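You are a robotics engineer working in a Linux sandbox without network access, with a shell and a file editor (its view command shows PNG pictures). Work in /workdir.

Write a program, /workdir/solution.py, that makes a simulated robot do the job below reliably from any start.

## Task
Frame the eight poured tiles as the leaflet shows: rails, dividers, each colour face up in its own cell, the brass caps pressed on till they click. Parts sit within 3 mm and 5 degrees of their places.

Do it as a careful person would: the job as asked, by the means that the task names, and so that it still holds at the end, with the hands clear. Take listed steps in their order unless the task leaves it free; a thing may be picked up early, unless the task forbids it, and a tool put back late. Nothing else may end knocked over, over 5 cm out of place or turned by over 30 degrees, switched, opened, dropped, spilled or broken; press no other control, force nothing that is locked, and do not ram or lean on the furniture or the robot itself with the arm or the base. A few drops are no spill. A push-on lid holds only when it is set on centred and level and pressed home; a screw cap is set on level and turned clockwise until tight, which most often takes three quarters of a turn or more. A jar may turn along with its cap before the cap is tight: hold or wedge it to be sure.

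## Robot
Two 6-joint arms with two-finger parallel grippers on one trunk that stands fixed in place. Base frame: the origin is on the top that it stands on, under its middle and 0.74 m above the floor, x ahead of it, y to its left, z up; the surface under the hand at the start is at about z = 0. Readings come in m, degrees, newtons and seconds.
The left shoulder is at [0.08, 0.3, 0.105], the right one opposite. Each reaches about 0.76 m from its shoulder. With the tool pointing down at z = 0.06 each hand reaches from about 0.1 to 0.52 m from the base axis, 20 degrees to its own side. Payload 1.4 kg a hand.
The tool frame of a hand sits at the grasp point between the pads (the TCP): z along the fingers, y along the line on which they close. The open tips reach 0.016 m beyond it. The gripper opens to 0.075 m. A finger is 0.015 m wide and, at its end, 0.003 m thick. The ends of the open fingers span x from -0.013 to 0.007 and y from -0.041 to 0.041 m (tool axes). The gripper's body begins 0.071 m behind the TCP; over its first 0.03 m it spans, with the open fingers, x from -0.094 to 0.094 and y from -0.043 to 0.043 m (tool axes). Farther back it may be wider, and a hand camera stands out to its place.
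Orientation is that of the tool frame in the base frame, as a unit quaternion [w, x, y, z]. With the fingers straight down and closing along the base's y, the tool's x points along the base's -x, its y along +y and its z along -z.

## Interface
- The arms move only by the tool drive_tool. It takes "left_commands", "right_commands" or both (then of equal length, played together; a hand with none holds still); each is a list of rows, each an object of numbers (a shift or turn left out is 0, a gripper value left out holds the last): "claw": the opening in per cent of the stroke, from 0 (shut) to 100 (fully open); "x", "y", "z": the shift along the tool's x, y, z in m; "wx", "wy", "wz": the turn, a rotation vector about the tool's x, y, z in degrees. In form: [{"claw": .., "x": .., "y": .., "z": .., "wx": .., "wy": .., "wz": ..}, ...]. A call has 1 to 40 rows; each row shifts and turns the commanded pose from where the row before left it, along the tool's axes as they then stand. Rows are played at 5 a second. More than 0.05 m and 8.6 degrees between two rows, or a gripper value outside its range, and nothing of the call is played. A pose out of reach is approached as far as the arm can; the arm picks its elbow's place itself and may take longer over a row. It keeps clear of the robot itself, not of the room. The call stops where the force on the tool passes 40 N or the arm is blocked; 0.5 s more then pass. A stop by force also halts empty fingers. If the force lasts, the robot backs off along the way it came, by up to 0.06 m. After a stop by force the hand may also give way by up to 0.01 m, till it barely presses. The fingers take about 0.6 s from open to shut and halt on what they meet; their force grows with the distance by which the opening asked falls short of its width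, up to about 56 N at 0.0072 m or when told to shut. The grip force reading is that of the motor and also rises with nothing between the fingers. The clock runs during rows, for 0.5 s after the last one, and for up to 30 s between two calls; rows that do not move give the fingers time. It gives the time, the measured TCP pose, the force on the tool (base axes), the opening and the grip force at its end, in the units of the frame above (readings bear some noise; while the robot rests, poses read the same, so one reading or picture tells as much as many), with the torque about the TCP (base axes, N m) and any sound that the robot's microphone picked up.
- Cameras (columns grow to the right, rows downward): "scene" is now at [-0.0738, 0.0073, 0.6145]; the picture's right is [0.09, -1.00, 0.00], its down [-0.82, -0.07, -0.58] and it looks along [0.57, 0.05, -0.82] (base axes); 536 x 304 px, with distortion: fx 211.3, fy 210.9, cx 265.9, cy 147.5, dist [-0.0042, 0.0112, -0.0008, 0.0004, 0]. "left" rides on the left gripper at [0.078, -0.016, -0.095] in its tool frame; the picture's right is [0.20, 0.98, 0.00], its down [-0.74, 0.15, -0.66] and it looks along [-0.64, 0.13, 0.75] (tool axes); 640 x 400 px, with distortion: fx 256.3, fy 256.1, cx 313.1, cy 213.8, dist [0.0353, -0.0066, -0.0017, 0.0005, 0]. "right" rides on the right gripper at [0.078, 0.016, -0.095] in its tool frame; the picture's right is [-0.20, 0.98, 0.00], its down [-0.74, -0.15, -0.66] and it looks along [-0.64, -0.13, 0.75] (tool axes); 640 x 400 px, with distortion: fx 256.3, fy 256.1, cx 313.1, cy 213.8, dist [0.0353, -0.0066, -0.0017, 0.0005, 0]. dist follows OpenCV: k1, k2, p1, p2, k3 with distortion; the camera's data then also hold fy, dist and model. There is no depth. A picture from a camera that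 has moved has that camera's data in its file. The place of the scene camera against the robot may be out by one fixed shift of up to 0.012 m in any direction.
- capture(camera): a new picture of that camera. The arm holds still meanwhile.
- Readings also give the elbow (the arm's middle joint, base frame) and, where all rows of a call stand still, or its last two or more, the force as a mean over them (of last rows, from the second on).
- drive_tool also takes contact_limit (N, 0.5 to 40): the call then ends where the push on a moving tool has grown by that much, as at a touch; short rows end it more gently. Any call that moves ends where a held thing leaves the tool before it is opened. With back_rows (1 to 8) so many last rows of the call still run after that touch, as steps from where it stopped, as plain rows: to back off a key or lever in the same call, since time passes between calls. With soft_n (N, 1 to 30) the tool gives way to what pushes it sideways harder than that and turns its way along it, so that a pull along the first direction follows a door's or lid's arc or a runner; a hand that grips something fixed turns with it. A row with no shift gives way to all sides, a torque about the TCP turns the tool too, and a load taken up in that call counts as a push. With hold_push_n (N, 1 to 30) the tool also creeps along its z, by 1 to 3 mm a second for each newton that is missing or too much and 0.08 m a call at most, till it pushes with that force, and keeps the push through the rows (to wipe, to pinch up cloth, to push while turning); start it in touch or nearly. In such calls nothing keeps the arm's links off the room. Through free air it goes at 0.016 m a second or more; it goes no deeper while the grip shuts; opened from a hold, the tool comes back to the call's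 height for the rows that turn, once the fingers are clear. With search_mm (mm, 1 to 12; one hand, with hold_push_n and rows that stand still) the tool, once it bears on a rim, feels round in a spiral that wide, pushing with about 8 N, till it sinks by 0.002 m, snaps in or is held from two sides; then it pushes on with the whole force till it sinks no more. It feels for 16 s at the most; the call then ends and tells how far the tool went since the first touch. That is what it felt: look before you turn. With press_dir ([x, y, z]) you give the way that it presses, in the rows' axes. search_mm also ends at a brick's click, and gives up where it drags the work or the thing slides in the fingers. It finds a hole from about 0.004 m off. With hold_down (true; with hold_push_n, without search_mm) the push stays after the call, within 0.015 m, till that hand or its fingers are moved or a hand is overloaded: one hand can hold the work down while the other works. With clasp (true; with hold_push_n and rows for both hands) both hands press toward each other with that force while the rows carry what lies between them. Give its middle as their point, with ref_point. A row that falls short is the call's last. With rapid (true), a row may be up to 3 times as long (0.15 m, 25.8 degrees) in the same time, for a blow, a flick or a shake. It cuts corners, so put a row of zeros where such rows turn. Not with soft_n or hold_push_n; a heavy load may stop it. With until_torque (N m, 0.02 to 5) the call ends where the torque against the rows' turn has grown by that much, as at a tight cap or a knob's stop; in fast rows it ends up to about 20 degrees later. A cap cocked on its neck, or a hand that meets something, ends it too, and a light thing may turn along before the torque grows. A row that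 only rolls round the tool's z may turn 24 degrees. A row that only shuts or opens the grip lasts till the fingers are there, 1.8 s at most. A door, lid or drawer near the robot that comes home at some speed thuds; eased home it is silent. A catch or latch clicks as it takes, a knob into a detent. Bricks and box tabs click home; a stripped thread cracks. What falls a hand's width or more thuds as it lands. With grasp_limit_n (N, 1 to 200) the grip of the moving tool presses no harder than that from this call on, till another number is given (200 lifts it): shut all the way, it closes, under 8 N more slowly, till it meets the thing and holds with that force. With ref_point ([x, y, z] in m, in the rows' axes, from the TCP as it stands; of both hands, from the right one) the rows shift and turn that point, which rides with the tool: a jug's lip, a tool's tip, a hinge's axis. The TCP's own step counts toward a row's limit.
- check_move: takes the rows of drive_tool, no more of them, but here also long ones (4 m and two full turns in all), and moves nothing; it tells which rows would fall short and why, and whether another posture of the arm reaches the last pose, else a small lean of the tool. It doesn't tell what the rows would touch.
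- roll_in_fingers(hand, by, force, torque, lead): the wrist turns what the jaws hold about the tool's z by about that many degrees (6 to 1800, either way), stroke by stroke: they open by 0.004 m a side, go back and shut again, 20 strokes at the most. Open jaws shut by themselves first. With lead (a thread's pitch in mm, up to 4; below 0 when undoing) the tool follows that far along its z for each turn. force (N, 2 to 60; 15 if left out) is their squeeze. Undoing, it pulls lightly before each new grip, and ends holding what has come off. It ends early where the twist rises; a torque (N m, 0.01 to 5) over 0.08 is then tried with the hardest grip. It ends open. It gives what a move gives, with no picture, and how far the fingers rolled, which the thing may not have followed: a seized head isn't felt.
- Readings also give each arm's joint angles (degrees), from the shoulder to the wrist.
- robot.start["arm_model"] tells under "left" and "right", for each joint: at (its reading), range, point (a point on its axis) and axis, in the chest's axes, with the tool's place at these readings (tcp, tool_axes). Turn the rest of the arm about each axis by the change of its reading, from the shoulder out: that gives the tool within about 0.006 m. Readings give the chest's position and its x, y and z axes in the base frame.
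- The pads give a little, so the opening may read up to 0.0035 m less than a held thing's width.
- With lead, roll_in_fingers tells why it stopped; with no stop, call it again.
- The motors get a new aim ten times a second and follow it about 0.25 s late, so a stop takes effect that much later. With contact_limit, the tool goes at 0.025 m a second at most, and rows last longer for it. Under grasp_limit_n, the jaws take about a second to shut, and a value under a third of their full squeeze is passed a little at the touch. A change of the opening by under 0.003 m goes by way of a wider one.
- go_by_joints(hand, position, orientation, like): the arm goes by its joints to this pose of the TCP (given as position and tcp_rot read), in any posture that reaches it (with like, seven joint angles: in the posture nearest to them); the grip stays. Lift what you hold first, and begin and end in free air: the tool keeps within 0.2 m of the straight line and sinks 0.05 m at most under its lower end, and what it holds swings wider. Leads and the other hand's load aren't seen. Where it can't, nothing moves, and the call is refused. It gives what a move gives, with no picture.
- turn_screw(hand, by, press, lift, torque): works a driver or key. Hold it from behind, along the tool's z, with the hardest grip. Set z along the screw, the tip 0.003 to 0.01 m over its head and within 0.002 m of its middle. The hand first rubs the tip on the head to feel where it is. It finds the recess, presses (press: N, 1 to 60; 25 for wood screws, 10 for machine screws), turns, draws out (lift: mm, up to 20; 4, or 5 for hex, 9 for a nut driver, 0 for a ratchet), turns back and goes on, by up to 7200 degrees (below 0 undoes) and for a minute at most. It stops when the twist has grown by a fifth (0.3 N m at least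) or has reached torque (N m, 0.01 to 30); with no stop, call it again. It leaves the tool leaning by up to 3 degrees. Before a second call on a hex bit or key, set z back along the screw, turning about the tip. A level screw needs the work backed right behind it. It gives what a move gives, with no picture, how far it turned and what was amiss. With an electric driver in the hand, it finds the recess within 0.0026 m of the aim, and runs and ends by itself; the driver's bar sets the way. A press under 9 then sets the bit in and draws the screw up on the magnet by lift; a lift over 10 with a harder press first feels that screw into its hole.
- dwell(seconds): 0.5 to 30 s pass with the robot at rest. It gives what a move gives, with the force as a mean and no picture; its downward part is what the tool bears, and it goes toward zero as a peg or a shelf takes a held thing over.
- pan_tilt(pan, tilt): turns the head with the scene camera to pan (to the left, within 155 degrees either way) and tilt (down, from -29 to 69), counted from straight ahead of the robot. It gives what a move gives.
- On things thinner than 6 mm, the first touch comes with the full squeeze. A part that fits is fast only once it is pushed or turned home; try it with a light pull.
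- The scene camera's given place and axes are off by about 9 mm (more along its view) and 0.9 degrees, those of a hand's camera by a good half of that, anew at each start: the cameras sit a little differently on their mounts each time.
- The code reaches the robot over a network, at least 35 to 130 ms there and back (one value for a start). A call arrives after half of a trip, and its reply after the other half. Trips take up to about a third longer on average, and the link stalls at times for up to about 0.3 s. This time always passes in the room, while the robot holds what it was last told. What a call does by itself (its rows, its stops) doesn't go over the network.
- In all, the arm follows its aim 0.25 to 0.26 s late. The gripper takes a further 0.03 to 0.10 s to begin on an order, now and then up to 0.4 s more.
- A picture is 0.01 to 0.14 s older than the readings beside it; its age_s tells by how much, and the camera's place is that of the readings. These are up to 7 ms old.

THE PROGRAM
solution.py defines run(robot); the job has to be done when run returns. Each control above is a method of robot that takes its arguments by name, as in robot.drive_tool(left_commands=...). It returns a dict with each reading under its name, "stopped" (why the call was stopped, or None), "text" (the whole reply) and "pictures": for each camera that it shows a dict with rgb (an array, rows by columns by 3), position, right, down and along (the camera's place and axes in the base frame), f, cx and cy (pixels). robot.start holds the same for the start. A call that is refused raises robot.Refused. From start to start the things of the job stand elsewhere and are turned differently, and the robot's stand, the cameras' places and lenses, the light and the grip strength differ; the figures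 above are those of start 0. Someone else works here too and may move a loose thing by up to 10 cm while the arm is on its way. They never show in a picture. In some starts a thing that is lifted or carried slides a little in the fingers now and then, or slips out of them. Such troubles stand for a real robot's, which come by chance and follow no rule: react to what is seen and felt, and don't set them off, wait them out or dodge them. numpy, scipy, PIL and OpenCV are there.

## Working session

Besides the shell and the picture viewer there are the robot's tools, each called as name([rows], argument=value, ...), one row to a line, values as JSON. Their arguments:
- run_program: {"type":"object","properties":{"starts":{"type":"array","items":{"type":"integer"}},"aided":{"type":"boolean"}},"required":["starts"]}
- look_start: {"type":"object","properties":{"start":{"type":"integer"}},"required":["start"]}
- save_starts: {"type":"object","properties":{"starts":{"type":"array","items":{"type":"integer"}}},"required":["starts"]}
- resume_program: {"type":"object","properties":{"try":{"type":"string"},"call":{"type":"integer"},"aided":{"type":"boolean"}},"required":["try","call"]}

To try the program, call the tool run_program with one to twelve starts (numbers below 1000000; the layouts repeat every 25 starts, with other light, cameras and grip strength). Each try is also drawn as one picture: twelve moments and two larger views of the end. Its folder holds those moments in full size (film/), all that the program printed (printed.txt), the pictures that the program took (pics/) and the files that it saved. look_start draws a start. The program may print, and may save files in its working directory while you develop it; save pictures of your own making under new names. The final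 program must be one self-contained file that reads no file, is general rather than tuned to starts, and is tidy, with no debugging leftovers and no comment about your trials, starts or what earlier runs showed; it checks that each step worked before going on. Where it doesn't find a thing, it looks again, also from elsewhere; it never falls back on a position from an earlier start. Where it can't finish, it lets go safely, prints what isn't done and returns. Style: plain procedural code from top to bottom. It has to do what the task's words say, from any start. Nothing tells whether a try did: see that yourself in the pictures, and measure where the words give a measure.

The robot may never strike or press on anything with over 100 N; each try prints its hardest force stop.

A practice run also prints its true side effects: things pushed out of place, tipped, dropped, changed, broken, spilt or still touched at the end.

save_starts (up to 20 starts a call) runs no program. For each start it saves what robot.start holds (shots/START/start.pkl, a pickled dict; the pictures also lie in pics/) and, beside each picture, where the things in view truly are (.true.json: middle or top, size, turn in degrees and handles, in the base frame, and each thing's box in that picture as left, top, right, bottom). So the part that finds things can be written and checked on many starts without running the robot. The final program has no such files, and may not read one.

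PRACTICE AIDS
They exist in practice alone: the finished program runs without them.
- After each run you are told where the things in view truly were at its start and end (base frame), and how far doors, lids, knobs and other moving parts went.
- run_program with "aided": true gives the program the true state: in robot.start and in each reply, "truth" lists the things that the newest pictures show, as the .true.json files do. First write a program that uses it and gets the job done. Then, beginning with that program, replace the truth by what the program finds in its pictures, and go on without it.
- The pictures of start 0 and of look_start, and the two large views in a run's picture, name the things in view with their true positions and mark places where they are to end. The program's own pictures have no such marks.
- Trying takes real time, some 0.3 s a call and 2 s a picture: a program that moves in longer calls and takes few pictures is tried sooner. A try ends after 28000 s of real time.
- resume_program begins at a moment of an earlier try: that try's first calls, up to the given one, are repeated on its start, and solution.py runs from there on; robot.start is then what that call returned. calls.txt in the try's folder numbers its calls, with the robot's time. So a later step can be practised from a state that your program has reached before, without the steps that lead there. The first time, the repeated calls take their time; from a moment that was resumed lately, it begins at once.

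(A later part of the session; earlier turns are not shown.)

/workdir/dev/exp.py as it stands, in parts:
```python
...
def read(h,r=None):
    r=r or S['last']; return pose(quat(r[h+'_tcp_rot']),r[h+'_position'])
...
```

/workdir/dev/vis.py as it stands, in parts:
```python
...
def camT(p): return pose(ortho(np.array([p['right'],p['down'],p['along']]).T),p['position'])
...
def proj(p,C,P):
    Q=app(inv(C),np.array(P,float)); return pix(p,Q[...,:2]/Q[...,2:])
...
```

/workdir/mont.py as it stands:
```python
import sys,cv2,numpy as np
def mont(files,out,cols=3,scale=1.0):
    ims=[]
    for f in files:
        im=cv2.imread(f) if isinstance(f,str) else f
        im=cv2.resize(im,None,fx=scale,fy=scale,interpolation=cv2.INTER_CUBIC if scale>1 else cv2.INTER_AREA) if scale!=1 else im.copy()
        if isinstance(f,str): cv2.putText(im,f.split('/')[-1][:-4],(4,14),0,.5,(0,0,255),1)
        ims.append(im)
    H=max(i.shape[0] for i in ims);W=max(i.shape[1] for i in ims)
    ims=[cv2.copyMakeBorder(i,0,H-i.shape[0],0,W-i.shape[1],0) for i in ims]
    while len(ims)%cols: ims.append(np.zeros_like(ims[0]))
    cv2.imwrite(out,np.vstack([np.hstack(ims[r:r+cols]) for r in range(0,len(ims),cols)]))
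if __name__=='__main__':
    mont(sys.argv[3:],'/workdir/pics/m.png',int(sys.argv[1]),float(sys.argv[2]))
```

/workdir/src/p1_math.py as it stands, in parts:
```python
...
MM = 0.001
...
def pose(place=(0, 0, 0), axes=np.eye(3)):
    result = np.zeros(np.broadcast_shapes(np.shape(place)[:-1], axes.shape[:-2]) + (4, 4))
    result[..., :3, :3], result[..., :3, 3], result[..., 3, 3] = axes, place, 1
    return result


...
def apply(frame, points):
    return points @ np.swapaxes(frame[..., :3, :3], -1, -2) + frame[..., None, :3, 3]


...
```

run_program(starts=[100,101,102,103,107,111,112,115,116,118,119,121], aided=true)

```text
start 100: the program ran to its end; ended at 49 s after 25 calls; force stops 0; side effects: none; picture: runs/007_start100/film.png
truly, at the start (base frame, m): long frame rail middle [0.497, 0.035, 0.006], turned -89.0 degrees; short frame rail middle [0.295, -0.173, 0.006], turned -3.0 degrees; long frame rail middle [0.17, 0.032, 0.006], turned 75.0 degrees; short frame rail middle [0.285, -0.236, 0.006], turned 9.0 degrees; long divider middle [0.343, -0.285, 0.005], turned 0.0 degrees; short divider middle [0.411, -0.212, 0.005], turned -99.0 degrees; short divider middle [0.577, -0.308, 0.005], turned 64.0 degrees; short divider middle [0.442, -0.348, 0.005], turned -9.0 degrees; teal poured tile middle [0.199, 0.361, 0.01], turned 114.0 degrees; gold poured tile middle [0.272, 0.451, 0.01], turned 80.0 degrees; cream poured tile middle [0.499, 0.243, 0.01], turned 92.0 degrees; green poured tile middle [0.251, 0.245, 0.01], turned -167.0 degrees; blue poured tile middle [0.581, 0.399, 0.01], turned -179.0 degrees; purple poured tile middle [0.464, 0.356, 0.01], turned 129.0 degrees; pink poured tile middle [0.175, 0.246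, 0.01], turned -6.0 degrees; red poured tile middle [0.358, 0.282, 0.01], turned -170.0 degrees
truly, at the end (base frame, m): long frame rail middle [0.497, 0.035, 0.006], turned -89.0 degrees; short frame rail middle [0.295, -0.173, 0.006], turned -3.0 degrees; long frame rail middle [0.17, 0.032, 0.006], turned 75.0 degrees; short frame rail middle [0.285, -0.236, 0.006], turned 9.0 degrees; long divider middle [0.343, -0.285, 0.005], turned 0.0 degrees; short divider middle [0.411, -0.212, 0.005], turned -99.0 degrees; short divider middle [0.577, -0.308, 0.005], turned 64.0 degrees; short divider middle [0.442, -0.348, 0.005], turned -9.0 degrees; teal poured tile middle [0.199, 0.361, 0.01], turned 114.0 degrees; gold poured tile middle [0.272, 0.451, 0.01], turned 80.0 degrees; cream poured tile middle [0.499, 0.243, 0.01], turned 92.0 degrees; green poured tile middle [0.251, 0.245, 0.01], turned -167.0 degrees; blue poured tile middle [0.581, 0.399, 0.01], turned -179.0 degrees; purple poured tile middle [0.464, 0.356, 0.01], turned 129.0 degrees; pink poured tile middle [0.175, 0.246, 0.01], turned -6.0 degrees; red poured tile middle [0.358, 0.282, 0.01], turned -170.0 degrees
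................................................................................................................................................................................................................................................................................................................................................................................................................

start 101: the program ran to its end; ended at 33 s after 14 calls; force stops 0; side effects: none; picture: runs/007_start101/film.png
truly, at the start (base frame, m): long frame rail middle [0.515, -0.053, 0.006], turned -90.0 degrees; short frame rail middle [0.272, -0.262, 0.006], turned -6.0 degrees; long frame rail middle [0.144, -0.134, 0.006], turned -95.0 degrees; short frame rail middle [0.309, -0.325, 0.006], turned 9.0 degrees; long divider middle [0.389, -0.417, 0.005], turned -3.0 degrees; short divider middle [0.437, -0.326, 0.005], turned -67.0 degrees; short divider middle [0.566, -0.508, 0.005], turned 55.0 degrees; short divider middle [0.578, -0.275, 0.005], turned 13.0 degrees; teal poured tile middle [0.275, 0.215, 0.01], turned 104.0 degrees; gold poured tile middle [0.593, 0.256, 0.01], turned 109.0 degrees; cream poured tile middle [0.404, 0.241, 0.01], turned 173.0 degrees; green poured tile middle [0.054, 0.163, 0.01], turned -64.0 degrees; blue poured tile middle [0.357, 0.161, 0.01], turned -34.0 degrees; purple poured tile middle [0.114, 0.083, 0.01], turned 90.0 degrees; pink poured tile middle [0.219, -0.042, 0.01], turned 94.0 degrees; red poured tile middle [0.347, 0.335, 0.01], turned -160.0 degrees
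truly, at the end (base frame, m): long frame rail middle [0.515, -0.053, 0.006], turned -90.0 degrees; short frame rail middle [0.272, -0.262, 0.006], turned -6.0 degrees; long frame rail middle [0.144, -0.134, 0.006], turned -95.0 degrees; short frame rail middle [0.309, -0.325, 0.006], turned 9.0 degrees; long divider middle [0.389, -0.417, 0.005], turned -3.0 degrees; short divider middle [0.437, -0.326, 0.005], turned -67.0 degrees; short divider middle [0.566, -0.508, 0.005], turned 55.0 degrees; short divider middle [0.578, -0.275, 0.005], turned 13.0 degrees; teal poured tile middle [0.275, 0.215, 0.01], turned 104.0 degrees; gold poured tile middle [0.593, 0.256, 0.01], turned 109.0 degrees; cream poured tile middle [0.404, 0.241, 0.01], turned 173.0 degrees; green poured tile middle [0.054, 0.163, 0.01], turned -64.0 degrees; blue poured tile middle [0.357, 0.161, 0.01], turned -34.0 degrees; purple poured tile middle [0.114, 0.083, 0.01], turned 90.0 degrees; pink poured tile middle [0.219, -0.042, 0.01], turned 94.0 degrees; red poured tile middle [0.347, 0.335, 0.01], turned -160.0 degrees
................................................................................................................................................................................................................................................................................................................................................................................................................

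start 102: the program ran to its end; ended at 31 s after 14 calls; force stops 0; side effects: none; picture: runs/007_start102/film.png
truly, at the start (base frame, m): long frame rail middle [0.504, -0.146, 0.006], turned -90.0 degrees; short frame rail middle [0.336, -0.377, 0.006], turned 5.0 degrees; long frame rail middle [0.24, -0.165, 0.006], turned -96.0 degrees; short frame rail middle [0.151, -0.421, 0.006], turned -17.0 degrees; long divider middle [0.343, -0.485, 0.005], turned 0.0 degrees; short divider middle [0.51, -0.433, 0.005], turned -108.0 degrees; short divider middle [0.492, -0.556, 0.005], turned -179.0 degrees; short divider middle [0.64, -0.51, 0.005], turned -165.0 degrees; teal poured tile middle [0.462, 0.128, 0.01], turned 97.0 degrees; gold poured tile middle [0.241, 0.083, 0.01], turned 39.0 degrees; cream poured tile middle [0.588, 0.217, 0.01], turned -20.0 degrees; green poured tile middle [0.12, -0.022, 0.01], turned 143.0 degrees; blue poured tile middle [0.145, -0.18, 0.01], turned -44.0 degrees; purple poured tile middle [0.369, 0.191, 0.01], turned -157.0 degrees; pink poured tile middle [0.141, 0.194, 0.01], turned -23.0 degrees; red poured tile middle [0.383, 0.052, 0.01], turned 64.0 degrees
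truly, at the end (base frame, m): long frame rail middle [0.504, -0.146, 0.006], turned -90.0 degrees; short frame rail middle [0.336, -0.377, 0.006], turned 5.0 degrees; long frame rail middle [0.24, -0.165, 0.006], turned -96.0 degrees; short frame rail middle [0.151, -0.421, 0.006], turned -17.0 degrees; long divider middle [0.343, -0.485, 0.005], turned 0.0 degrees; short divider middle [0.51, -0.433, 0.005], turned -108.0 degrees; short divider middle [0.492, -0.556, 0.005], turned -179.0 degrees; short divider middle [0.64, -0.51, 0.005], turned -165.0 degrees; teal poured tile middle [0.462, 0.128, 0.01], turned 97.0 degrees; gold poured tile middle [0.241, 0.083, 0.01], turned 39.0 degrees; cream poured tile middle [0.588, 0.217, 0.01], turned -20.0 degrees; green poured tile middle [0.12, -0.022, 0.01], turned 143.0 degrees; blue poured tile middle [0.145, -0.18, 0.01], turned -44.0 degrees; purple poured tile middle [0.369, 0.191, 0.01], turned -157.0 degrees; pink poured tile middle [0.141, 0.194, 0.01], turned -23.0 degrees; red poured tile middle [0.383, 0.052, 0.01], turned 64.0 degrees
................................................................................................................................................................................................................................................................................................................................................................................................................

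start 103: the program ran to its end; ended at 32 s after 14 calls; force stops 0; side effects: none; picture: runs/007_start103/film.png
truly, at the start (base frame, m): long frame rail middle [0.504, 0.055, 0.006], turned -89.0 degrees; short frame rail middle [0.212, -0.173, 0.006], turned -15.0 degrees; long frame rail middle [0.225, 0.026, 0.006], turned -83.0 degrees; short frame rail middle [0.26, -0.242, 0.006], turned 1.0 degrees; long divider middle [0.343, -0.285, 0.005], turned 0.0 degrees; short divider middle [0.661, -0.278, 0.005], turned -175.0 degrees; short divider middle [0.442, -0.204, 0.005], turned -33.0 degrees; short divider middle [0.592, -0.175, 0.005], turned 179.0 degrees; teal poured tile middle [0.469, 0.386, 0.01], turned 56.0 degrees; gold poured tile middle [0.145, 0.247, 0.01], turned -175.0 degrees; cream poured tile middle [0.61, 0.364, 0.01], turned 157.0 degrees; green poured tile middle [0.229, 0.217, 0.01], turned -74.0 degrees; blue poured tile middle [0.405, 0.249, 0.01], turned -108.0 degrees; purple poured tile middle [0.484, 0.263, 0.01], turned -109.0 degrees; pink poured tile middle [0.326, 0.347, 0.01], turned -93.0 degrees; red poured tile middle [0.343, 0.475, 0.01], turned -42.0 degrees
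truly, at the end (base frame, m): long frame rail middle [0.504, 0.055, 0.006], turned -89.0 degrees; short frame rail middle [0.212, -0.173, 0.006], turned -15.0 degrees; long frame rail middle [0.225, 0.026, 0.006], turned -83.0 degrees; short frame rail middle [0.26, -0.242, 0.006], turned 1.0 degrees; long divider middle [0.343, -0.285, 0.005], turned 0.0 degrees; short divider middle [0.661, -0.278, 0.005], turned -175.0 degrees; short divider middle [0.442, -0.204, 0.005], turned -33.0 degrees; short divider middle [0.592, -0.175, 0.005], turned 179.0 degrees; teal poured tile middle [0.469, 0.386, 0.01], turned 56.0 degrees; gold poured tile middle [0.145, 0.247, 0.01], turned -175.0 degrees; cream poured tile middle [0.61, 0.364, 0.01], turned 157.0 degrees; green poured tile middle [0.229, 0.217, 0.01], turned -74.0 degrees; blue poured tile middle [0.405, 0.249, 0.01], turned -108.0 degrees; purple poured tile middle [0.484, 0.263, 0.01], turned -109.0 degrees; pink poured tile middle [0.326, 0.347, 0.01], turned -93.0 degrees; red poured tile middle [0.343, 0.475, 0.01], turned -42.0 degrees
................................................................................................................................................................................................................................................................................................................................................................................................................

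start 107: the program ran to its end; ended at 32 s after 14 calls; force stops 0; side effects: none; picture: runs/007_start107/film.png
truly, at the start (base frame, m): long frame rail middle [0.512, 0.105, 0.006], turned -90.0 degrees; short frame rail middle [0.1, -0.054, 0.006], turned 97.0 degrees; long frame rail middle [0.244, 0.053, 0.006], turned -94.0 degrees; short frame rail middle [0.265, -0.179, 0.006], turned 6.0 degrees; long divider middle [0.284, -0.263, 0.005], turned -2.0 degrees; short divider middle [0.62, -0.156, 0.005], turned 74.0 degrees; short divider middle [0.445, -0.161, 0.005], turned -92.0 degrees; short divider middle [0.532, -0.13, 0.005], turned -145.0 degrees; teal poured tile middle [0.555, 0.45, 0.01], turned -121.0 degrees; gold poured tile middle [0.109, 0.1, 0.01], turned 87.0 degrees; cream poured tile middle [0.496, 0.365, 0.01], turned -33.0 degrees; green poured tile middle [0.318, 0.302, 0.01], turned 171.0 degrees; blue poured tile middle [0.275, 0.445, 0.01], turned 156.0 degrees; purple poured tile middle [0.397, 0.393, 0.01], turned 166.0 degrees; pink poured tile middle [0.222, 0.295, 0.01], turned -147.0 degrees; red poured tile middle [0.391, 0.303, 0.01], turned -92.0 degrees
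truly, at the end (base frame, m): long frame rail middle [0.512, 0.105, 0.006], turned -90.0 degrees; short frame rail middle [0.1, -0.054, 0.006], turned 97.0 degrees; long frame rail middle [0.244, 0.053, 0.006], turned -94.0 degrees; short frame rail middle [0.265, -0.179, 0.006], turned 6.0 degrees; long divider middle [0.284, -0.263, 0.005], turned -2.0 degrees; short divider middle [0.62, -0.156, 0.005], turned 74.0 degrees; short divider middle [0.445, -0.161, 0.005], turned -92.0 degrees; short divider middle [0.532, -0.13, 0.005], turned -145.0 degrees; teal poured tile middle [0.555, 0.45, 0.01], turned -121.0 degrees; gold poured tile middle [0.109, 0.1, 0.01], turned 87.0 degrees; cream poured tile middle [0.496, 0.365, 0.01], turned -33.0 degrees; green poured tile middle [0.318, 0.302, 0.01], turned 171.0 degrees; blue poured tile middle [0.275, 0.445, 0.01], turned 156.0 degrees; purple poured tile middle [0.397, 0.393, 0.01], turned 166.0 degrees; pink poured tile middle [0.222, 0.295, 0.01], turned -147.0 degrees; red poured tile middle [0.391, 0.303, 0.01], turned -92.0 degrees
................................................................................................................................................................................................................................................................................................................................................................................................................

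start 111: the program ran to its end; ended at 33 s after 14 calls; force stops 0; side effects: none; picture: runs/007_start111/film.png
truly, at the start (base frame, m): long frame rail middle [0.511, -0.201, 0.006], turned -92.0 degrees; short frame rail middle [0.248, -0.35, 0.006], turned 178.0 degrees; long frame rail middle [0.228, -0.13, 0.006], turned -84.0 degrees; short frame rail middle [0.289, -0.422, 0.006], turned -157.0 degrees; long divider middle [0.31, -0.508, 0.005], turned -1.0 degrees; short divider middle [0.33, -0.547, 0.005], turned -177.0 degrees; short divider middle [0.464, -0.422, 0.005], turned -98.0 degrees; short divider middle [0.624, -0.358, 0.005], turned -11.0 degrees; teal poured tile middle [0.158, 0.002, 0.01], turned -102.0 degrees; gold poured tile middle [0.339, 0.259, 0.01], turned -15.0 degrees; cream poured tile middle [0.536, 0.154, 0.01], turned -164.0 degrees; green poured tile middle [0.092, 0.121, 0.01], turned -142.0 degrees; blue poured tile middle [0.437, 0.243, 0.01], turned -49.0 degrees; purple poured tile middle [0.454, 0.112, 0.01], turned -156.0 degrees; pink poured tile middle [0.214, 0.096, 0.01], turned 67.0 degrees; red poured tile middle [0.332, 0.118, 0.01], turned -117.0 degrees
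truly, at the end (base frame, m): long frame rail middle [0.511, -0.201, 0.006], turned -92.0 degrees; short frame rail middle [0.248, -0.35, 0.006], turned 178.0 degrees; long frame rail middle [0.228, -0.13, 0.006], turned -84.0 degrees; short frame rail middle [0.289, -0.422, 0.006], turned -157.0 degrees; long divider middle [0.31, -0.508, 0.005], turned -1.0 degrees; short divider middle [0.33, -0.547, 0.005], turned -177.0 degrees; short divider middle [0.464, -0.422, 0.005], turned -98.0 degrees; short divider middle [0.624, -0.358, 0.005], turned -11.0 degrees; teal poured tile middle [0.158, 0.002, 0.01], turned -102.0 degrees; gold poured tile middle [0.339, 0.259, 0.01], turned -15.0 degrees; cream poured tile middle [0.536, 0.154, 0.01], turned -164.0 degrees; green poured tile middle [0.092, 0.121, 0.01], turned -142.0 degrees; blue poured tile middle [0.437, 0.243, 0.01], turned -49.0 degrees; purple poured tile middle [0.454, 0.112, 0.01], turned -156.0 degrees; pink poured tile middle [0.214, 0.096, 0.01], turned 67.0 degrees; red poured tile middle [0.332, 0.118, 0.01], turned -117.0 degrees
................................................................................................................................................................................................................................................................................................................................................................................................................

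start 112: the program ran to its end; ended at 32 s after 14 calls; force stops 0; side effects: none; picture: runs/007_start112/film.png
truly, at the start (base frame, m): long frame rail middle [0.512, 0.019, 0.006], turned -91.0 degrees; short frame rail middle [0.664, -0.242, 0.006], turned -76.0 degrees; long frame rail middle [0.241, 0.048, 0.006], turned -96.0 degrees; short frame rail middle [0.194, -0.203, 0.006], turned -77.0 degrees; long divider middle [0.389, -0.351, 0.005], turned 4.0 degrees; short divider middle [0.341, -0.248, 0.005], turned 68.0 degrees; short divider middle [0.467, -0.216, 0.005], turned -92.0 degrees; short divider middle [0.413, -0.228, 0.005], turned -93.0 degrees; teal poured tile middle [0.068, 0.098, 0.01], turned -7.0 degrees; gold poured tile middle [0.162, 0.296, 0.01], turned -140.0 degrees; cream poured tile middle [0.417, 0.379, 0.01], turned 115.0 degrees; green poured tile middle [0.284, 0.269, 0.01], turned -34.0 degrees; blue poured tile middle [0.154, -0.016, 0.01], turned -60.0 degrees; purple poured tile middle [0.519, 0.363, 0.01], turned -29.0 degrees; pink poured tile middle [0.246, 0.397, 0.01], turned 9.0 degrees; red poured tile middle [0.407, 0.247, 0.01], turned -139.0 degrees
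truly, at the end (base frame, m): long frame rail middle [0.512, 0.019, 0.006], turned -91.0 degrees; short frame rail middle [0.664, -0.242, 0.006], turned -76.0 degrees; long frame rail middle [0.241, 0.048, 0.006], turned -96.0 degrees; short frame rail middle [0.194, -0.203, 0.006], turned -77.0 degrees; long divider middle [0.389, -0.351, 0.005], turned 4.0 degrees; short divider middle [0.341, -0.248, 0.005], turned 68.0 degrees; short divider middle [0.467, -0.216, 0.005], turned -92.0 degrees; short divider middle [0.413, -0.228, 0.005], turned -93.0 degrees; teal poured tile middle [0.068, 0.098, 0.01], turned -7.0 degrees; gold poured tile middle [0.162, 0.296, 0.01], turned -140.0 degrees; cream poured tile middle [0.417, 0.379, 0.01], turned 115.0 degrees; green poured tile middle [0.284, 0.269, 0.01], turned -34.0 degrees; blue poured tile middle [0.154, -0.016, 0.01], turned -60.0 degrees; purple poured tile middle [0.519, 0.363, 0.01], turned -29.0 degrees; pink poured tile middle [0.246, 0.397, 0.01], turned 9.0 degrees; red poured tile middle [0.407, 0.247, 0.01], turned -139.0 degrees
................................................................................................................................................................................................................................................................................................................................................................................................................

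start 115: the program ran to its end; ended at 31 s after 14 calls; force stops 0; side effects: none; picture: runs/007_start115/film.png
truly, at the start (base frame, m): long frame rail middle [0.498, -0.181, 0.006], turned -89.0 degrees; short frame rail middle [0.39, -0.535, 0.006], turned 7.0 degrees; long frame rail middle [0.208, -0.102, 0.006], turned -85.0 degrees; short frame rail middle [0.205, -0.365, 0.006], turned 7.0 degrees; long divider middle [0.293, -0.459, 0.005], turned 12.0 degrees; short divider middle [0.381, -0.382, 0.005], turned 172.0 degrees; short divider middle [0.472, -0.43, 0.005], turned -84.0 degrees; short divider middle [0.51, -0.433, 0.005], turned -88.0 degrees; teal poured tile middle [0.398, 0.079, 0.01], turned 28.0 degrees; gold poured tile middle [0.089, 0.061, 0.01], turned -144.0 degrees; cream poured tile middle [0.394, 0.184, 0.01], turned -25.0 degrees; green poured tile middle [0.295, 0.076, 0.01], turned -153.0 degrees; blue poured tile middle [0.615, 0.184, 0.01], turned 123.0 degrees; purple poured tile middle [0.485, 0.02, 0.01], turned -99.0 degrees; pink poured tile middle [0.31, 0.22, 0.01], turned 11.0 degrees; red poured tile middle [0.49, 0.15, 0.01], turned -78.0 degrees
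truly, at the end (base frame, m): long frame rail middle [0.498, -0.181, 0.006], turned -89.0 degrees; short frame rail middle [0.39, -0.535, 0.006], turned 7.0 degrees; long frame rail middle [0.208, -0.102, 0.006], turned -85.0 degrees; short frame rail middle [0.205, -0.365, 0.006], turned 7.0 degrees; long divider middle [0.293, -0.459, 0.005], turned 12.0 degrees; short divider middle [0.381, -0.382, 0.005], turned 172.0 degrees; short divider middle [0.472, -0.43, 0.005], turned -84.0 degrees; short divider middle [0.51, -0.433, 0.005], turned -88.0 degrees; teal poured tile middle [0.398, 0.079, 0.01], turned 28.0 degrees; gold poured tile middle [0.089, 0.061, 0.01], turned -144.0 degrees; cream poured tile middle [0.394, 0.184, 0.01], turned -25.0 degrees; green poured tile middle [0.295, 0.076, 0.01], turned -153.0 degrees; blue poured tile middle [0.615, 0.184, 0.01], turned 123.0 degrees; purple poured tile middle [0.485, 0.02, 0.01], turned -99.0 degrees; pink poured tile middle [0.31, 0.22, 0.01], turned 11.0 degrees; red poured tile middle [0.49, 0.15, 0.01], turned -78.0 degrees
................................................................................................................................................................................................................................................................................................................................................................................................................

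start 116: the program ran to its end; ended at 32 s after 14 calls; force stops 0; side effects: none; picture: runs/007_start116/film.png
truly, at the start (base frame, m): long frame rail middle [0.45, 0.004, 0.006], turned -88.0 degrees; short frame rail middle [0.25, -0.149, 0.006], turned 2.0 degrees; long frame rail middle [0.116, -0.061, 0.006], turned 90.0 degrees; short frame rail middle [0.198, -0.235, 0.006], turned 2.0 degrees; long divider middle [0.31, -0.282, 0.005], turned 1.0 degrees; short divider middle [0.587, -0.314, 0.005], turned -165.0 degrees; short divider middle [0.536, -0.246, 0.005], turned 168.0 degrees; short divider middle [0.447, -0.312, 0.005], turned 178.0 degrees; teal poured tile middle [0.564, 0.374, 0.01], turned 132.0 degrees; cream poured tile middle [0.26, 0.402, 0.01], turned 124.0 degrees; green poured tile middle [0.121, 0.18, 0.01], turned -76.0 degrees; blue poured tile middle [0.391, 0.419, 0.01], turned 152.0 degrees; purple poured tile middle [0.421, 0.284, 0.01], turned 62.0 degrees; pink poured tile middle [0.216, 0.25, 0.01], turned 68.0 degrees; red poured tile middle [0.305, 0.25, 0.01], turned -125.0 degrees; corner cap middle [0.166, -0.026, 0.007], turned 102.0 degrees
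truly, at the end (base frame, m): long frame rail middle [0.45, 0.004, 0.006], turned -88.0 degrees; short frame rail middle [0.25, -0.149, 0.006], turned 2.0 degrees; long frame rail middle [0.116, -0.061, 0.006], turned 90.0 degrees; short frame rail middle [0.198, -0.235, 0.006], turned 2.0 degrees; long divider middle [0.31, -0.282, 0.005], turned 1.0 degrees; short divider middle [0.587, -0.314, 0.005], turned -165.0 degrees; short divider middle [0.536, -0.246, 0.005], turned 168.0 degrees; short divider middle [0.447, -0.312, 0.005], turned 178.0 degrees; teal poured tile middle [0.564, 0.374, 0.01], turned 132.0 degrees; gold poured tile middle [0.149, 0.369, 0.01], turned 14.0 degrees; cream poured tile middle [0.26, 0.402, 0.01], turned 124.0 degrees; green poured tile middle [0.121, 0.18, 0.01], turned -76.0 degrees; blue poured tile middle [0.391, 0.419, 0.01], turned 152.0 degrees; purple poured tile middle [0.421, 0.284, 0.01], turned 62.0 degrees; pink poured tile middle [0.216, 0.25, 0.01], turned 68.0 degrees; red poured tile middle [0.305, 0.25, 0.01], turned -125.0 degrees
................................................................................................................................................................................................................................................................................................................................................................................................................

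start 118: the program ran to its end; ended at 31 s after 14 calls; force stops 0; side effects: none; picture: runs/007_start118/film.png
truly, at the start (base frame, m): long frame rail middle [0.513, 0.324, 0.006], turned -89.0 degrees; short frame rail middle [0.298, 0.125, 0.006], turned 0.0 degrees; long frame rail middle [0.196, 0.382, 0.006], turned -102.0 degrees; short frame rail middle [0.301, 0.084, 0.006], turned -180.0 degrees; long divider middle [0.248, -0.044, 0.005], turned -178.0 degrees; short divider middle [0.438, 0.058, 0.005], turned -54.0 degrees; short divider middle [0.569, -0.122, 0.005], turned 46.0 degrees; short divider middle [0.598, 0.092, 0.005], turned 42.0 degrees; teal poured tile middle [0.41, 0.751, 0.01], turned -140.0 degrees; gold poured tile middle [0.294, 0.549, 0.01], turned -124.0 degrees; cream poured tile middle [0.524, 0.651, 0.01], turned -122.0 degrees; green poured tile middle [0.258, 0.704, 0.01], turned -91.0 degrees; blue poured tile middle [0.397, 0.661, 0.01], turned 12.0 degrees; purple poured tile middle [0.494, 0.54, 0.01], turned -91.0 degrees; pink poured tile middle [0.387, 0.555, 0.01], turned 121.0 degrees; red poured tile middle [0.093, 0.594, 0.01], turned 174.0 degrees
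truly, at the end (base frame, m): long frame rail middle [0.513, 0.324, 0.006], turned -89.0 degrees; short frame rail middle [0.298, 0.125, 0.006], turned 0.0 degrees; long frame rail middle [0.196, 0.382, 0.006], turned -102.0 degrees; short frame rail middle [0.301, 0.084, 0.006], turned -180.0 degrees; long divider middle [0.248, -0.044, 0.005], turned -178.0 degrees; short divider middle [0.438, 0.058, 0.005], turned -54.0 degrees; short divider middle [0.569, -0.122, 0.005], turned 46.0 degrees; short divider middle [0.598, 0.092, 0.005], turned 42.0 degrees; teal poured tile middle [0.41, 0.751, 0.01], turned -140.0 degrees; gold poured tile middle [0.294, 0.549, 0.01], turned -124.0 degrees; cream poured tile middle [0.524, 0.651, 0.01], turned -122.0 degrees; green poured tile middle [0.258, 0.704, 0.01], turned -91.0 degrees; blue poured tile middle [0.397, 0.661, 0.01], turned 12.0 degrees; purple poured tile middle [0.494, 0.54, 0.01], turned -91.0 degrees; pink poured tile middle [0.387, 0.555, 0.01], turned 121.0 degrees; red poured tile middle [0.093, 0.594, 0.01], turned 174.0 degrees
................................................................................................................................................................................................................................................................................................................................................................................................................

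start 119: the program ran to its end; ended at 32 s after 14 calls; force stops 0; side effects: none; picture: runs/007_start119/film.png
truly, at the start (base frame, m): long frame rail middle [0.51, 0.325, 0.006], turned -90.0 degrees; short frame rail middle [0.161, 0.154, 0.006], turned 0.0 degrees; long frame rail middle [0.236, 0.34, 0.006], turned -85.0 degrees; short frame rail middle [0.317, 0.066, 0.006], turned -32.0 degrees; long divider middle [0.223, -0.043, 0.005], turned 3.0 degrees; short divider middle [0.415, 0.088, 0.005], turned -90.0 degrees; short divider middle [0.477, 0.048, 0.005], turned -87.0 degrees; short divider middle [0.531, 0.089, 0.005], turned 82.0 degrees; teal poured tile middle [0.299, 0.543, 0.01], turned 145.0 degrees; gold poured tile middle [0.326, 0.636, 0.01], turned 173.0 degrees; cream poured tile middle [0.461, 0.697, 0.01], turned -177.0 degrees; blue poured tile middle [0.18, 0.618, 0.01], turned -127.0 degrees; purple poured tile middle [0.428, 0.525, 0.01], turned 86.0 degrees; pink poured tile middle [0.458, 0.617, 0.01], turned -169.0 degrees; red poured tile middle [0.246, 0.727, 0.01], turned 94.0 degrees; corner cap middle [0.588, 0.084, 0.007], turned 145.0 degrees
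truly, at the end (base frame, m): long frame rail middle [0.51, 0.325, 0.006], turned -90.0 degrees; short frame rail middle [0.161, 0.154, 0.006], turned 0.0 degrees; long frame rail middle [0.236, 0.34, 0.006], turned -85.0 degrees; short frame rail middle [0.317, 0.066, 0.006], turned -32.0 degrees; long divider middle [0.223, -0.043, 0.005], turned 3.0 degrees; short divider middle [0.415, 0.088, 0.005], turned -90.0 degrees; short divider middle [0.477, 0.048, 0.005], turned -87.0 degrees; short divider middle [0.531, 0.089, 0.005], turned 82.0 degrees; teal poured tile middle [0.299, 0.543, 0.01], turned 145.0 degrees; gold poured tile middle [0.326, 0.636, 0.01], turned 173.0 degrees; cream poured tile middle [0.461, 0.697, 0.01], turned -177.0 degrees; green poured tile middle [0.386, 0.736, 0.01], turned 12.0 degrees; blue poured tile middle [0.18, 0.618, 0.01], turned -127.0 degrees; purple poured tile middle [0.428, 0.525, 0.01], turned 86.0 degrees; pink poured tile middle [0.458, 0.617, 0.01], turned -169.0 degrees; red poured tile middle [0.246, 0.727, 0.01], turned 94.0 degrees
................................................................................................................................................................................................................................................................................................................................................................................................................

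start 121: the program ran to its end; ended at 33 s after 14 calls; force stops 0; side effects: none; picture: runs/007_start121/film.png
truly, at the start (base frame, m): long frame rail middle [0.512, -0.069, 0.006], turned -91.0 degrees; short frame rail middle [0.182, -0.15, 0.006], turned 85.0 degrees; long frame rail middle [0.24, -0.019, 0.006], turned -90.0 degrees; short frame rail middle [0.206, -0.375, 0.006], turned -122.0 degrees; long divider middle [0.454, -0.444, 0.005], turned -1.0 degrees; short divider middle [0.637, -0.36, 0.005], turned 96.0 degrees; short divider middle [0.522, -0.272, 0.005], turned -2.0 degrees; short divider middle [0.405, -0.343, 0.005], turned -89.0 degrees; teal poured tile middle [0.435, 0.337, 0.01], turned -170.0 degrees; gold poured tile middle [0.156, 0.018, 0.01], turned -36.0 degrees; cream poured tile middle [0.348, 0.212, 0.01], turned -138.0 degrees; green poured tile middle [0.275, 0.326, 0.01], turned -109.0 degrees; blue poured tile middle [0.449, 0.203, 0.01], turned -16.0 degrees; purple poured tile middle [0.24, 0.216, 0.01], turned -59.0 degrees; pink poured tile middle [0.068, 0.121, 0.01], turned 90.0 degrees; red poured tile middle [0.558, 0.272, 0.01], turned 102.0 degrees
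truly, at the end (base frame, m): long frame rail middle [0.512, -0.069, 0.006], turned -91.0 degrees; short frame rail middle [0.182, -0.15, 0.006], turned 85.0 degrees; long frame rail middle [0.24, -0.019, 0.006], turned -90.0 degrees; short frame rail middle [0.206, -0.375, 0.006], turned -122.0 degrees; long divider middle [0.454, -0.444, 0.005], turned -1.0 degrees; short divider middle [0.637, -0.36, 0.005], turned 96.0 degrees; short divider middle [0.522, -0.272, 0.005], turned -2.0 degrees; short divider middle [0.405, -0.343, 0.005], turned -89.0 degrees; teal poured tile middle [0.435, 0.337, 0.01], turned -170.0 degrees; gold poured tile middle [0.156, 0.018, 0.01], turned -36.0 degrees; cream poured tile middle [0.348, 0.212, 0.01], turned -138.0 degrees; green poured tile middle [0.275, 0.326, 0.01], turned -109.0 degrees; blue poured tile middle [0.449, 0.203, 0.01], turned -16.0 degrees; purple poured tile middle [0.24, 0.216, 0.01], turned -59.0 degrees; pink poured tile middle [0.068, 0.121, 0.01], turned 90.0 degrees; red poured tile middle [0.558, 0.272, 0.01], turned 102.0 degrees
................................................................................................................................................................................................................................................................................................................................................................................................................
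```

```bash
cd /workdir; cat runs/007_start100/cm.txt | cut -c1-2500; python3 mont.py 2 1.4 $(ls runs/007_start100/pics/*_right.png | tail -2) && echo
```

```text
{'stopped': None, 'text': "left hand would fall short: row 6, 7, 8 (row 6: the arm would meet the robot's body; short by 0.026 m and 0.0 degrees; no clear posture reaches the last pose from here)", 'left hand would fall short': "row 6, 7, 8 (row 6: the arm would meet the robot's body; short by 0.026 m and 0.0 degrees; no clear posture reaches the last pose from here)", 'truth': [{'name': 'long frame rail', 'centre': [0.497, 0.035, 0.006], 'size': [0.288, 0.022, 0.012], 'yaw': -89.0, 'tilt': 0, 'foot_top_z': [0.0, 0.012]}, {'name': 'short frame rail', 'centre': [0.295, -0.173, 0.006], 'size': [0.16, 0.022, 0.012], 'yaw': -3.0, 'tilt': 0, 'foot_top_z': [0.0, 0.012]}, {'name': 'long frame rail', 'centre': [0.17, 0.032, 0.006], 'size': [0.288, 0.022, 0.012], 'yaw': 75.0, 'tilt': 0, 'foot_top_z': [0.0, 0.012]}, {'name': 'short frame rail', 'centre': [0.285, -0.236, 0.006], 'size': [0.16, 0.022, 0.012], 'yaw': 9.0, 'tilt': 0, 'foot_top_z': [0.0, 0.012]}, {'name': 'long divider', 'centre': [0.343, -0.285, 0.005], 'size': [0.243, 0.012, 0.01], 'yaw': 0.0, 'tilt': 0, 'foot_top_z': [0.0, 0.01]}, {'name': 'short divider', 'centre': [0.411, -0.212, 0.005], 'size': [0.115, 0.012, 0.01], 'yaw': -99.0, 'tilt': 0, 'foot_top_z': [0.0, 0.01]}, {'name': 'short divider', 'centre': [0.577, -0.308, 0.005], 'size': [0.115, 0.012, 0.01], 'yaw': 64.0, 'tilt': 0, 'foot_top_z': [0.0, 0.01]}, {'name': 'short divider', 'centre': [0.442, -0.348, 0.005], 'size': [0.115, 0.012, 0.01], 'yaw': -9.0, 'tilt': 0, 'foot_top_z': [0.0, 0.01]}, {'name': 'teal poured tile', 'centre': [0.199, 0.361, 0.01], 'size': [0.05, 0.05, 0.02], 'yaw': 114.0, 'tilt':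 0, 'foot_top_z': [0.0, 0.02]}, {'name': 'gold poured tile', 'centre': [0.272, 0.451, 0.01], 'size': [0.05, 0.05, 0.02], 'yaw': 80.0, 'tilt': 0, 'foot_top_z': [0.0, 0.02]}, {'name': 'cream poured tile', 'centre': [0.499, 0.243, 0.01], 'size': [0.05, 0.05, 0.02], 'yaw': 92.0, 'tilt': 0, 'foot_top_z': [0.0, 0.02]}, {'name': 'green poured tile', 'centre': [0.251, 0.245, 0.01], 'size': [0.05, 0.05, 0.02], 'yaw': -167.0, 'tilt': 0, 'foot_top_z': [0.0, 0.02]}, {'name': 'blue poured tile', 'centre': [0.581, 0.399, 0.01], 'size': [0.05, 0.05, 0.02], 'yaw': -179.0, 'tilt': 0, 'foot_top_z': [0.0, 0.02]}, {'name': 'purple poured tile', 'centre': [0.464, 0.356, 0.01], 'size': [0.05, 0.05, 0.02], 'yaw': 129.0, 'tilt': 0, 'foot_top_z': [0.0, 0.02]}, {'name': 'pink poured tile', 'centre': [0.175, 0.246, 0.01], 'size': [0.05, 0.05, 0.02], 'yaw': -6.0, 'tilt': 0, '
```

View /workdir/pics/m.png

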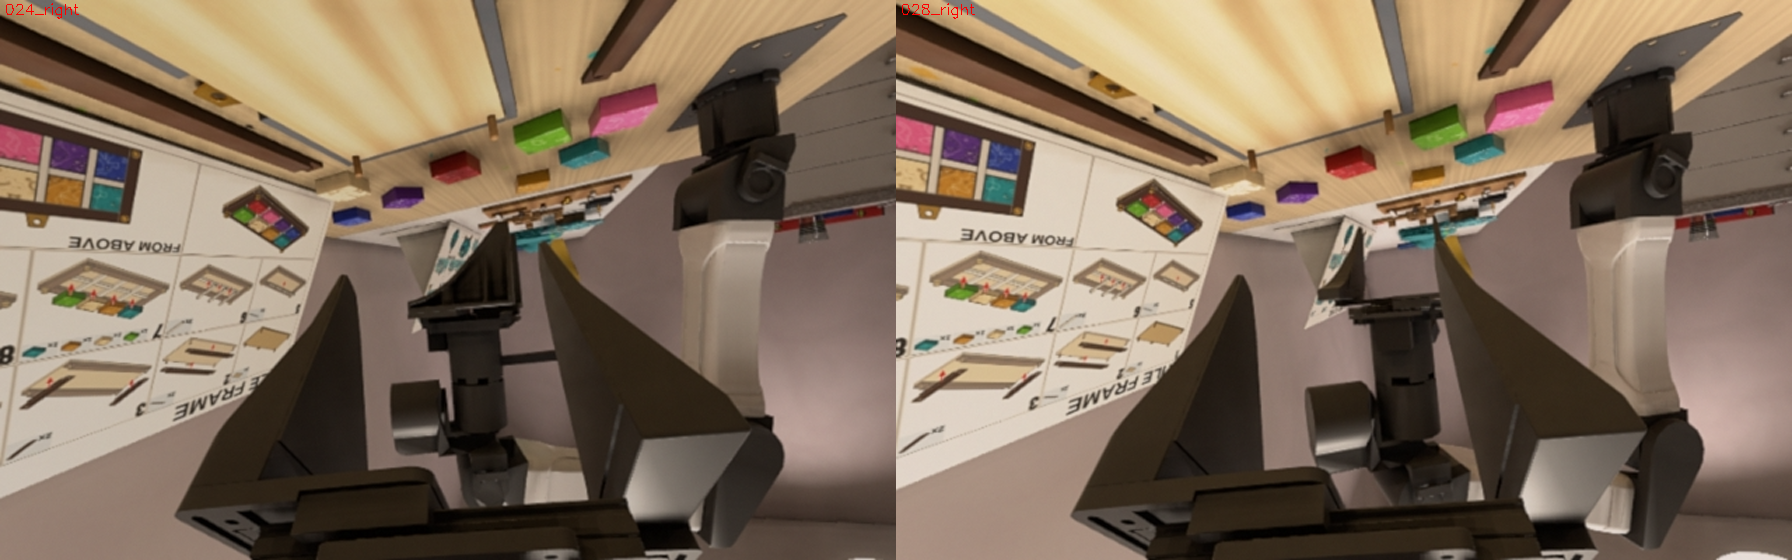

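```bash
cd /workdir; cat > t.py <<'E'
import pickle,sys
exec(open('src/p1_math.py').read())
sys.path.insert(0,'dev'); import vis
from mont import mont
st,log=pickle.load(open('runs/007_start100/log.pkl','rb'))
out=[]
for (c,p,r,_),ax in zip(log[-2:],(0,1)):
    T=pose(r['left_position'],Rotation.from_quat(r['left_tcp_rot'],scalar_first=True).as_matrix());C=vis.camT(p)
    u,v=np.meshgrid(np.arange(-150,150,.4),np.arange(-270,50,.4));P=np.zeros(u.shape+(3,));P[...,ax]=u;P[...,2]=v
    if ax==1:P[...,0]=-20
    uv=vis.proj(p,C,apply(T,P.reshape(-1,3)*MM)).reshape(u.shape+(2,)).astype(np.float32)
    im=cv2.remap((255*(p['rgb'][...,::-1]/255.)**.6).astype(np.uint8),uv[...,0],uv[...,1],cv2.INTER_CUBIC)
    im[::125,::3]=(0,0,255);im[::3,::125]=(0,0,255);out.append(im)
mont(out,'pics/m.png',2,1)
import re
print([m[:300] for m in re.findall(r"'text': (.*?)'truth'",open('runs/007_start100/cm.txt').read())][1:])
E
python3 t.py
```

```text
["'every row is in reach', 'every row is in reach': '', ", "'every row is in reach', 'every row is in reach': '', "]
```

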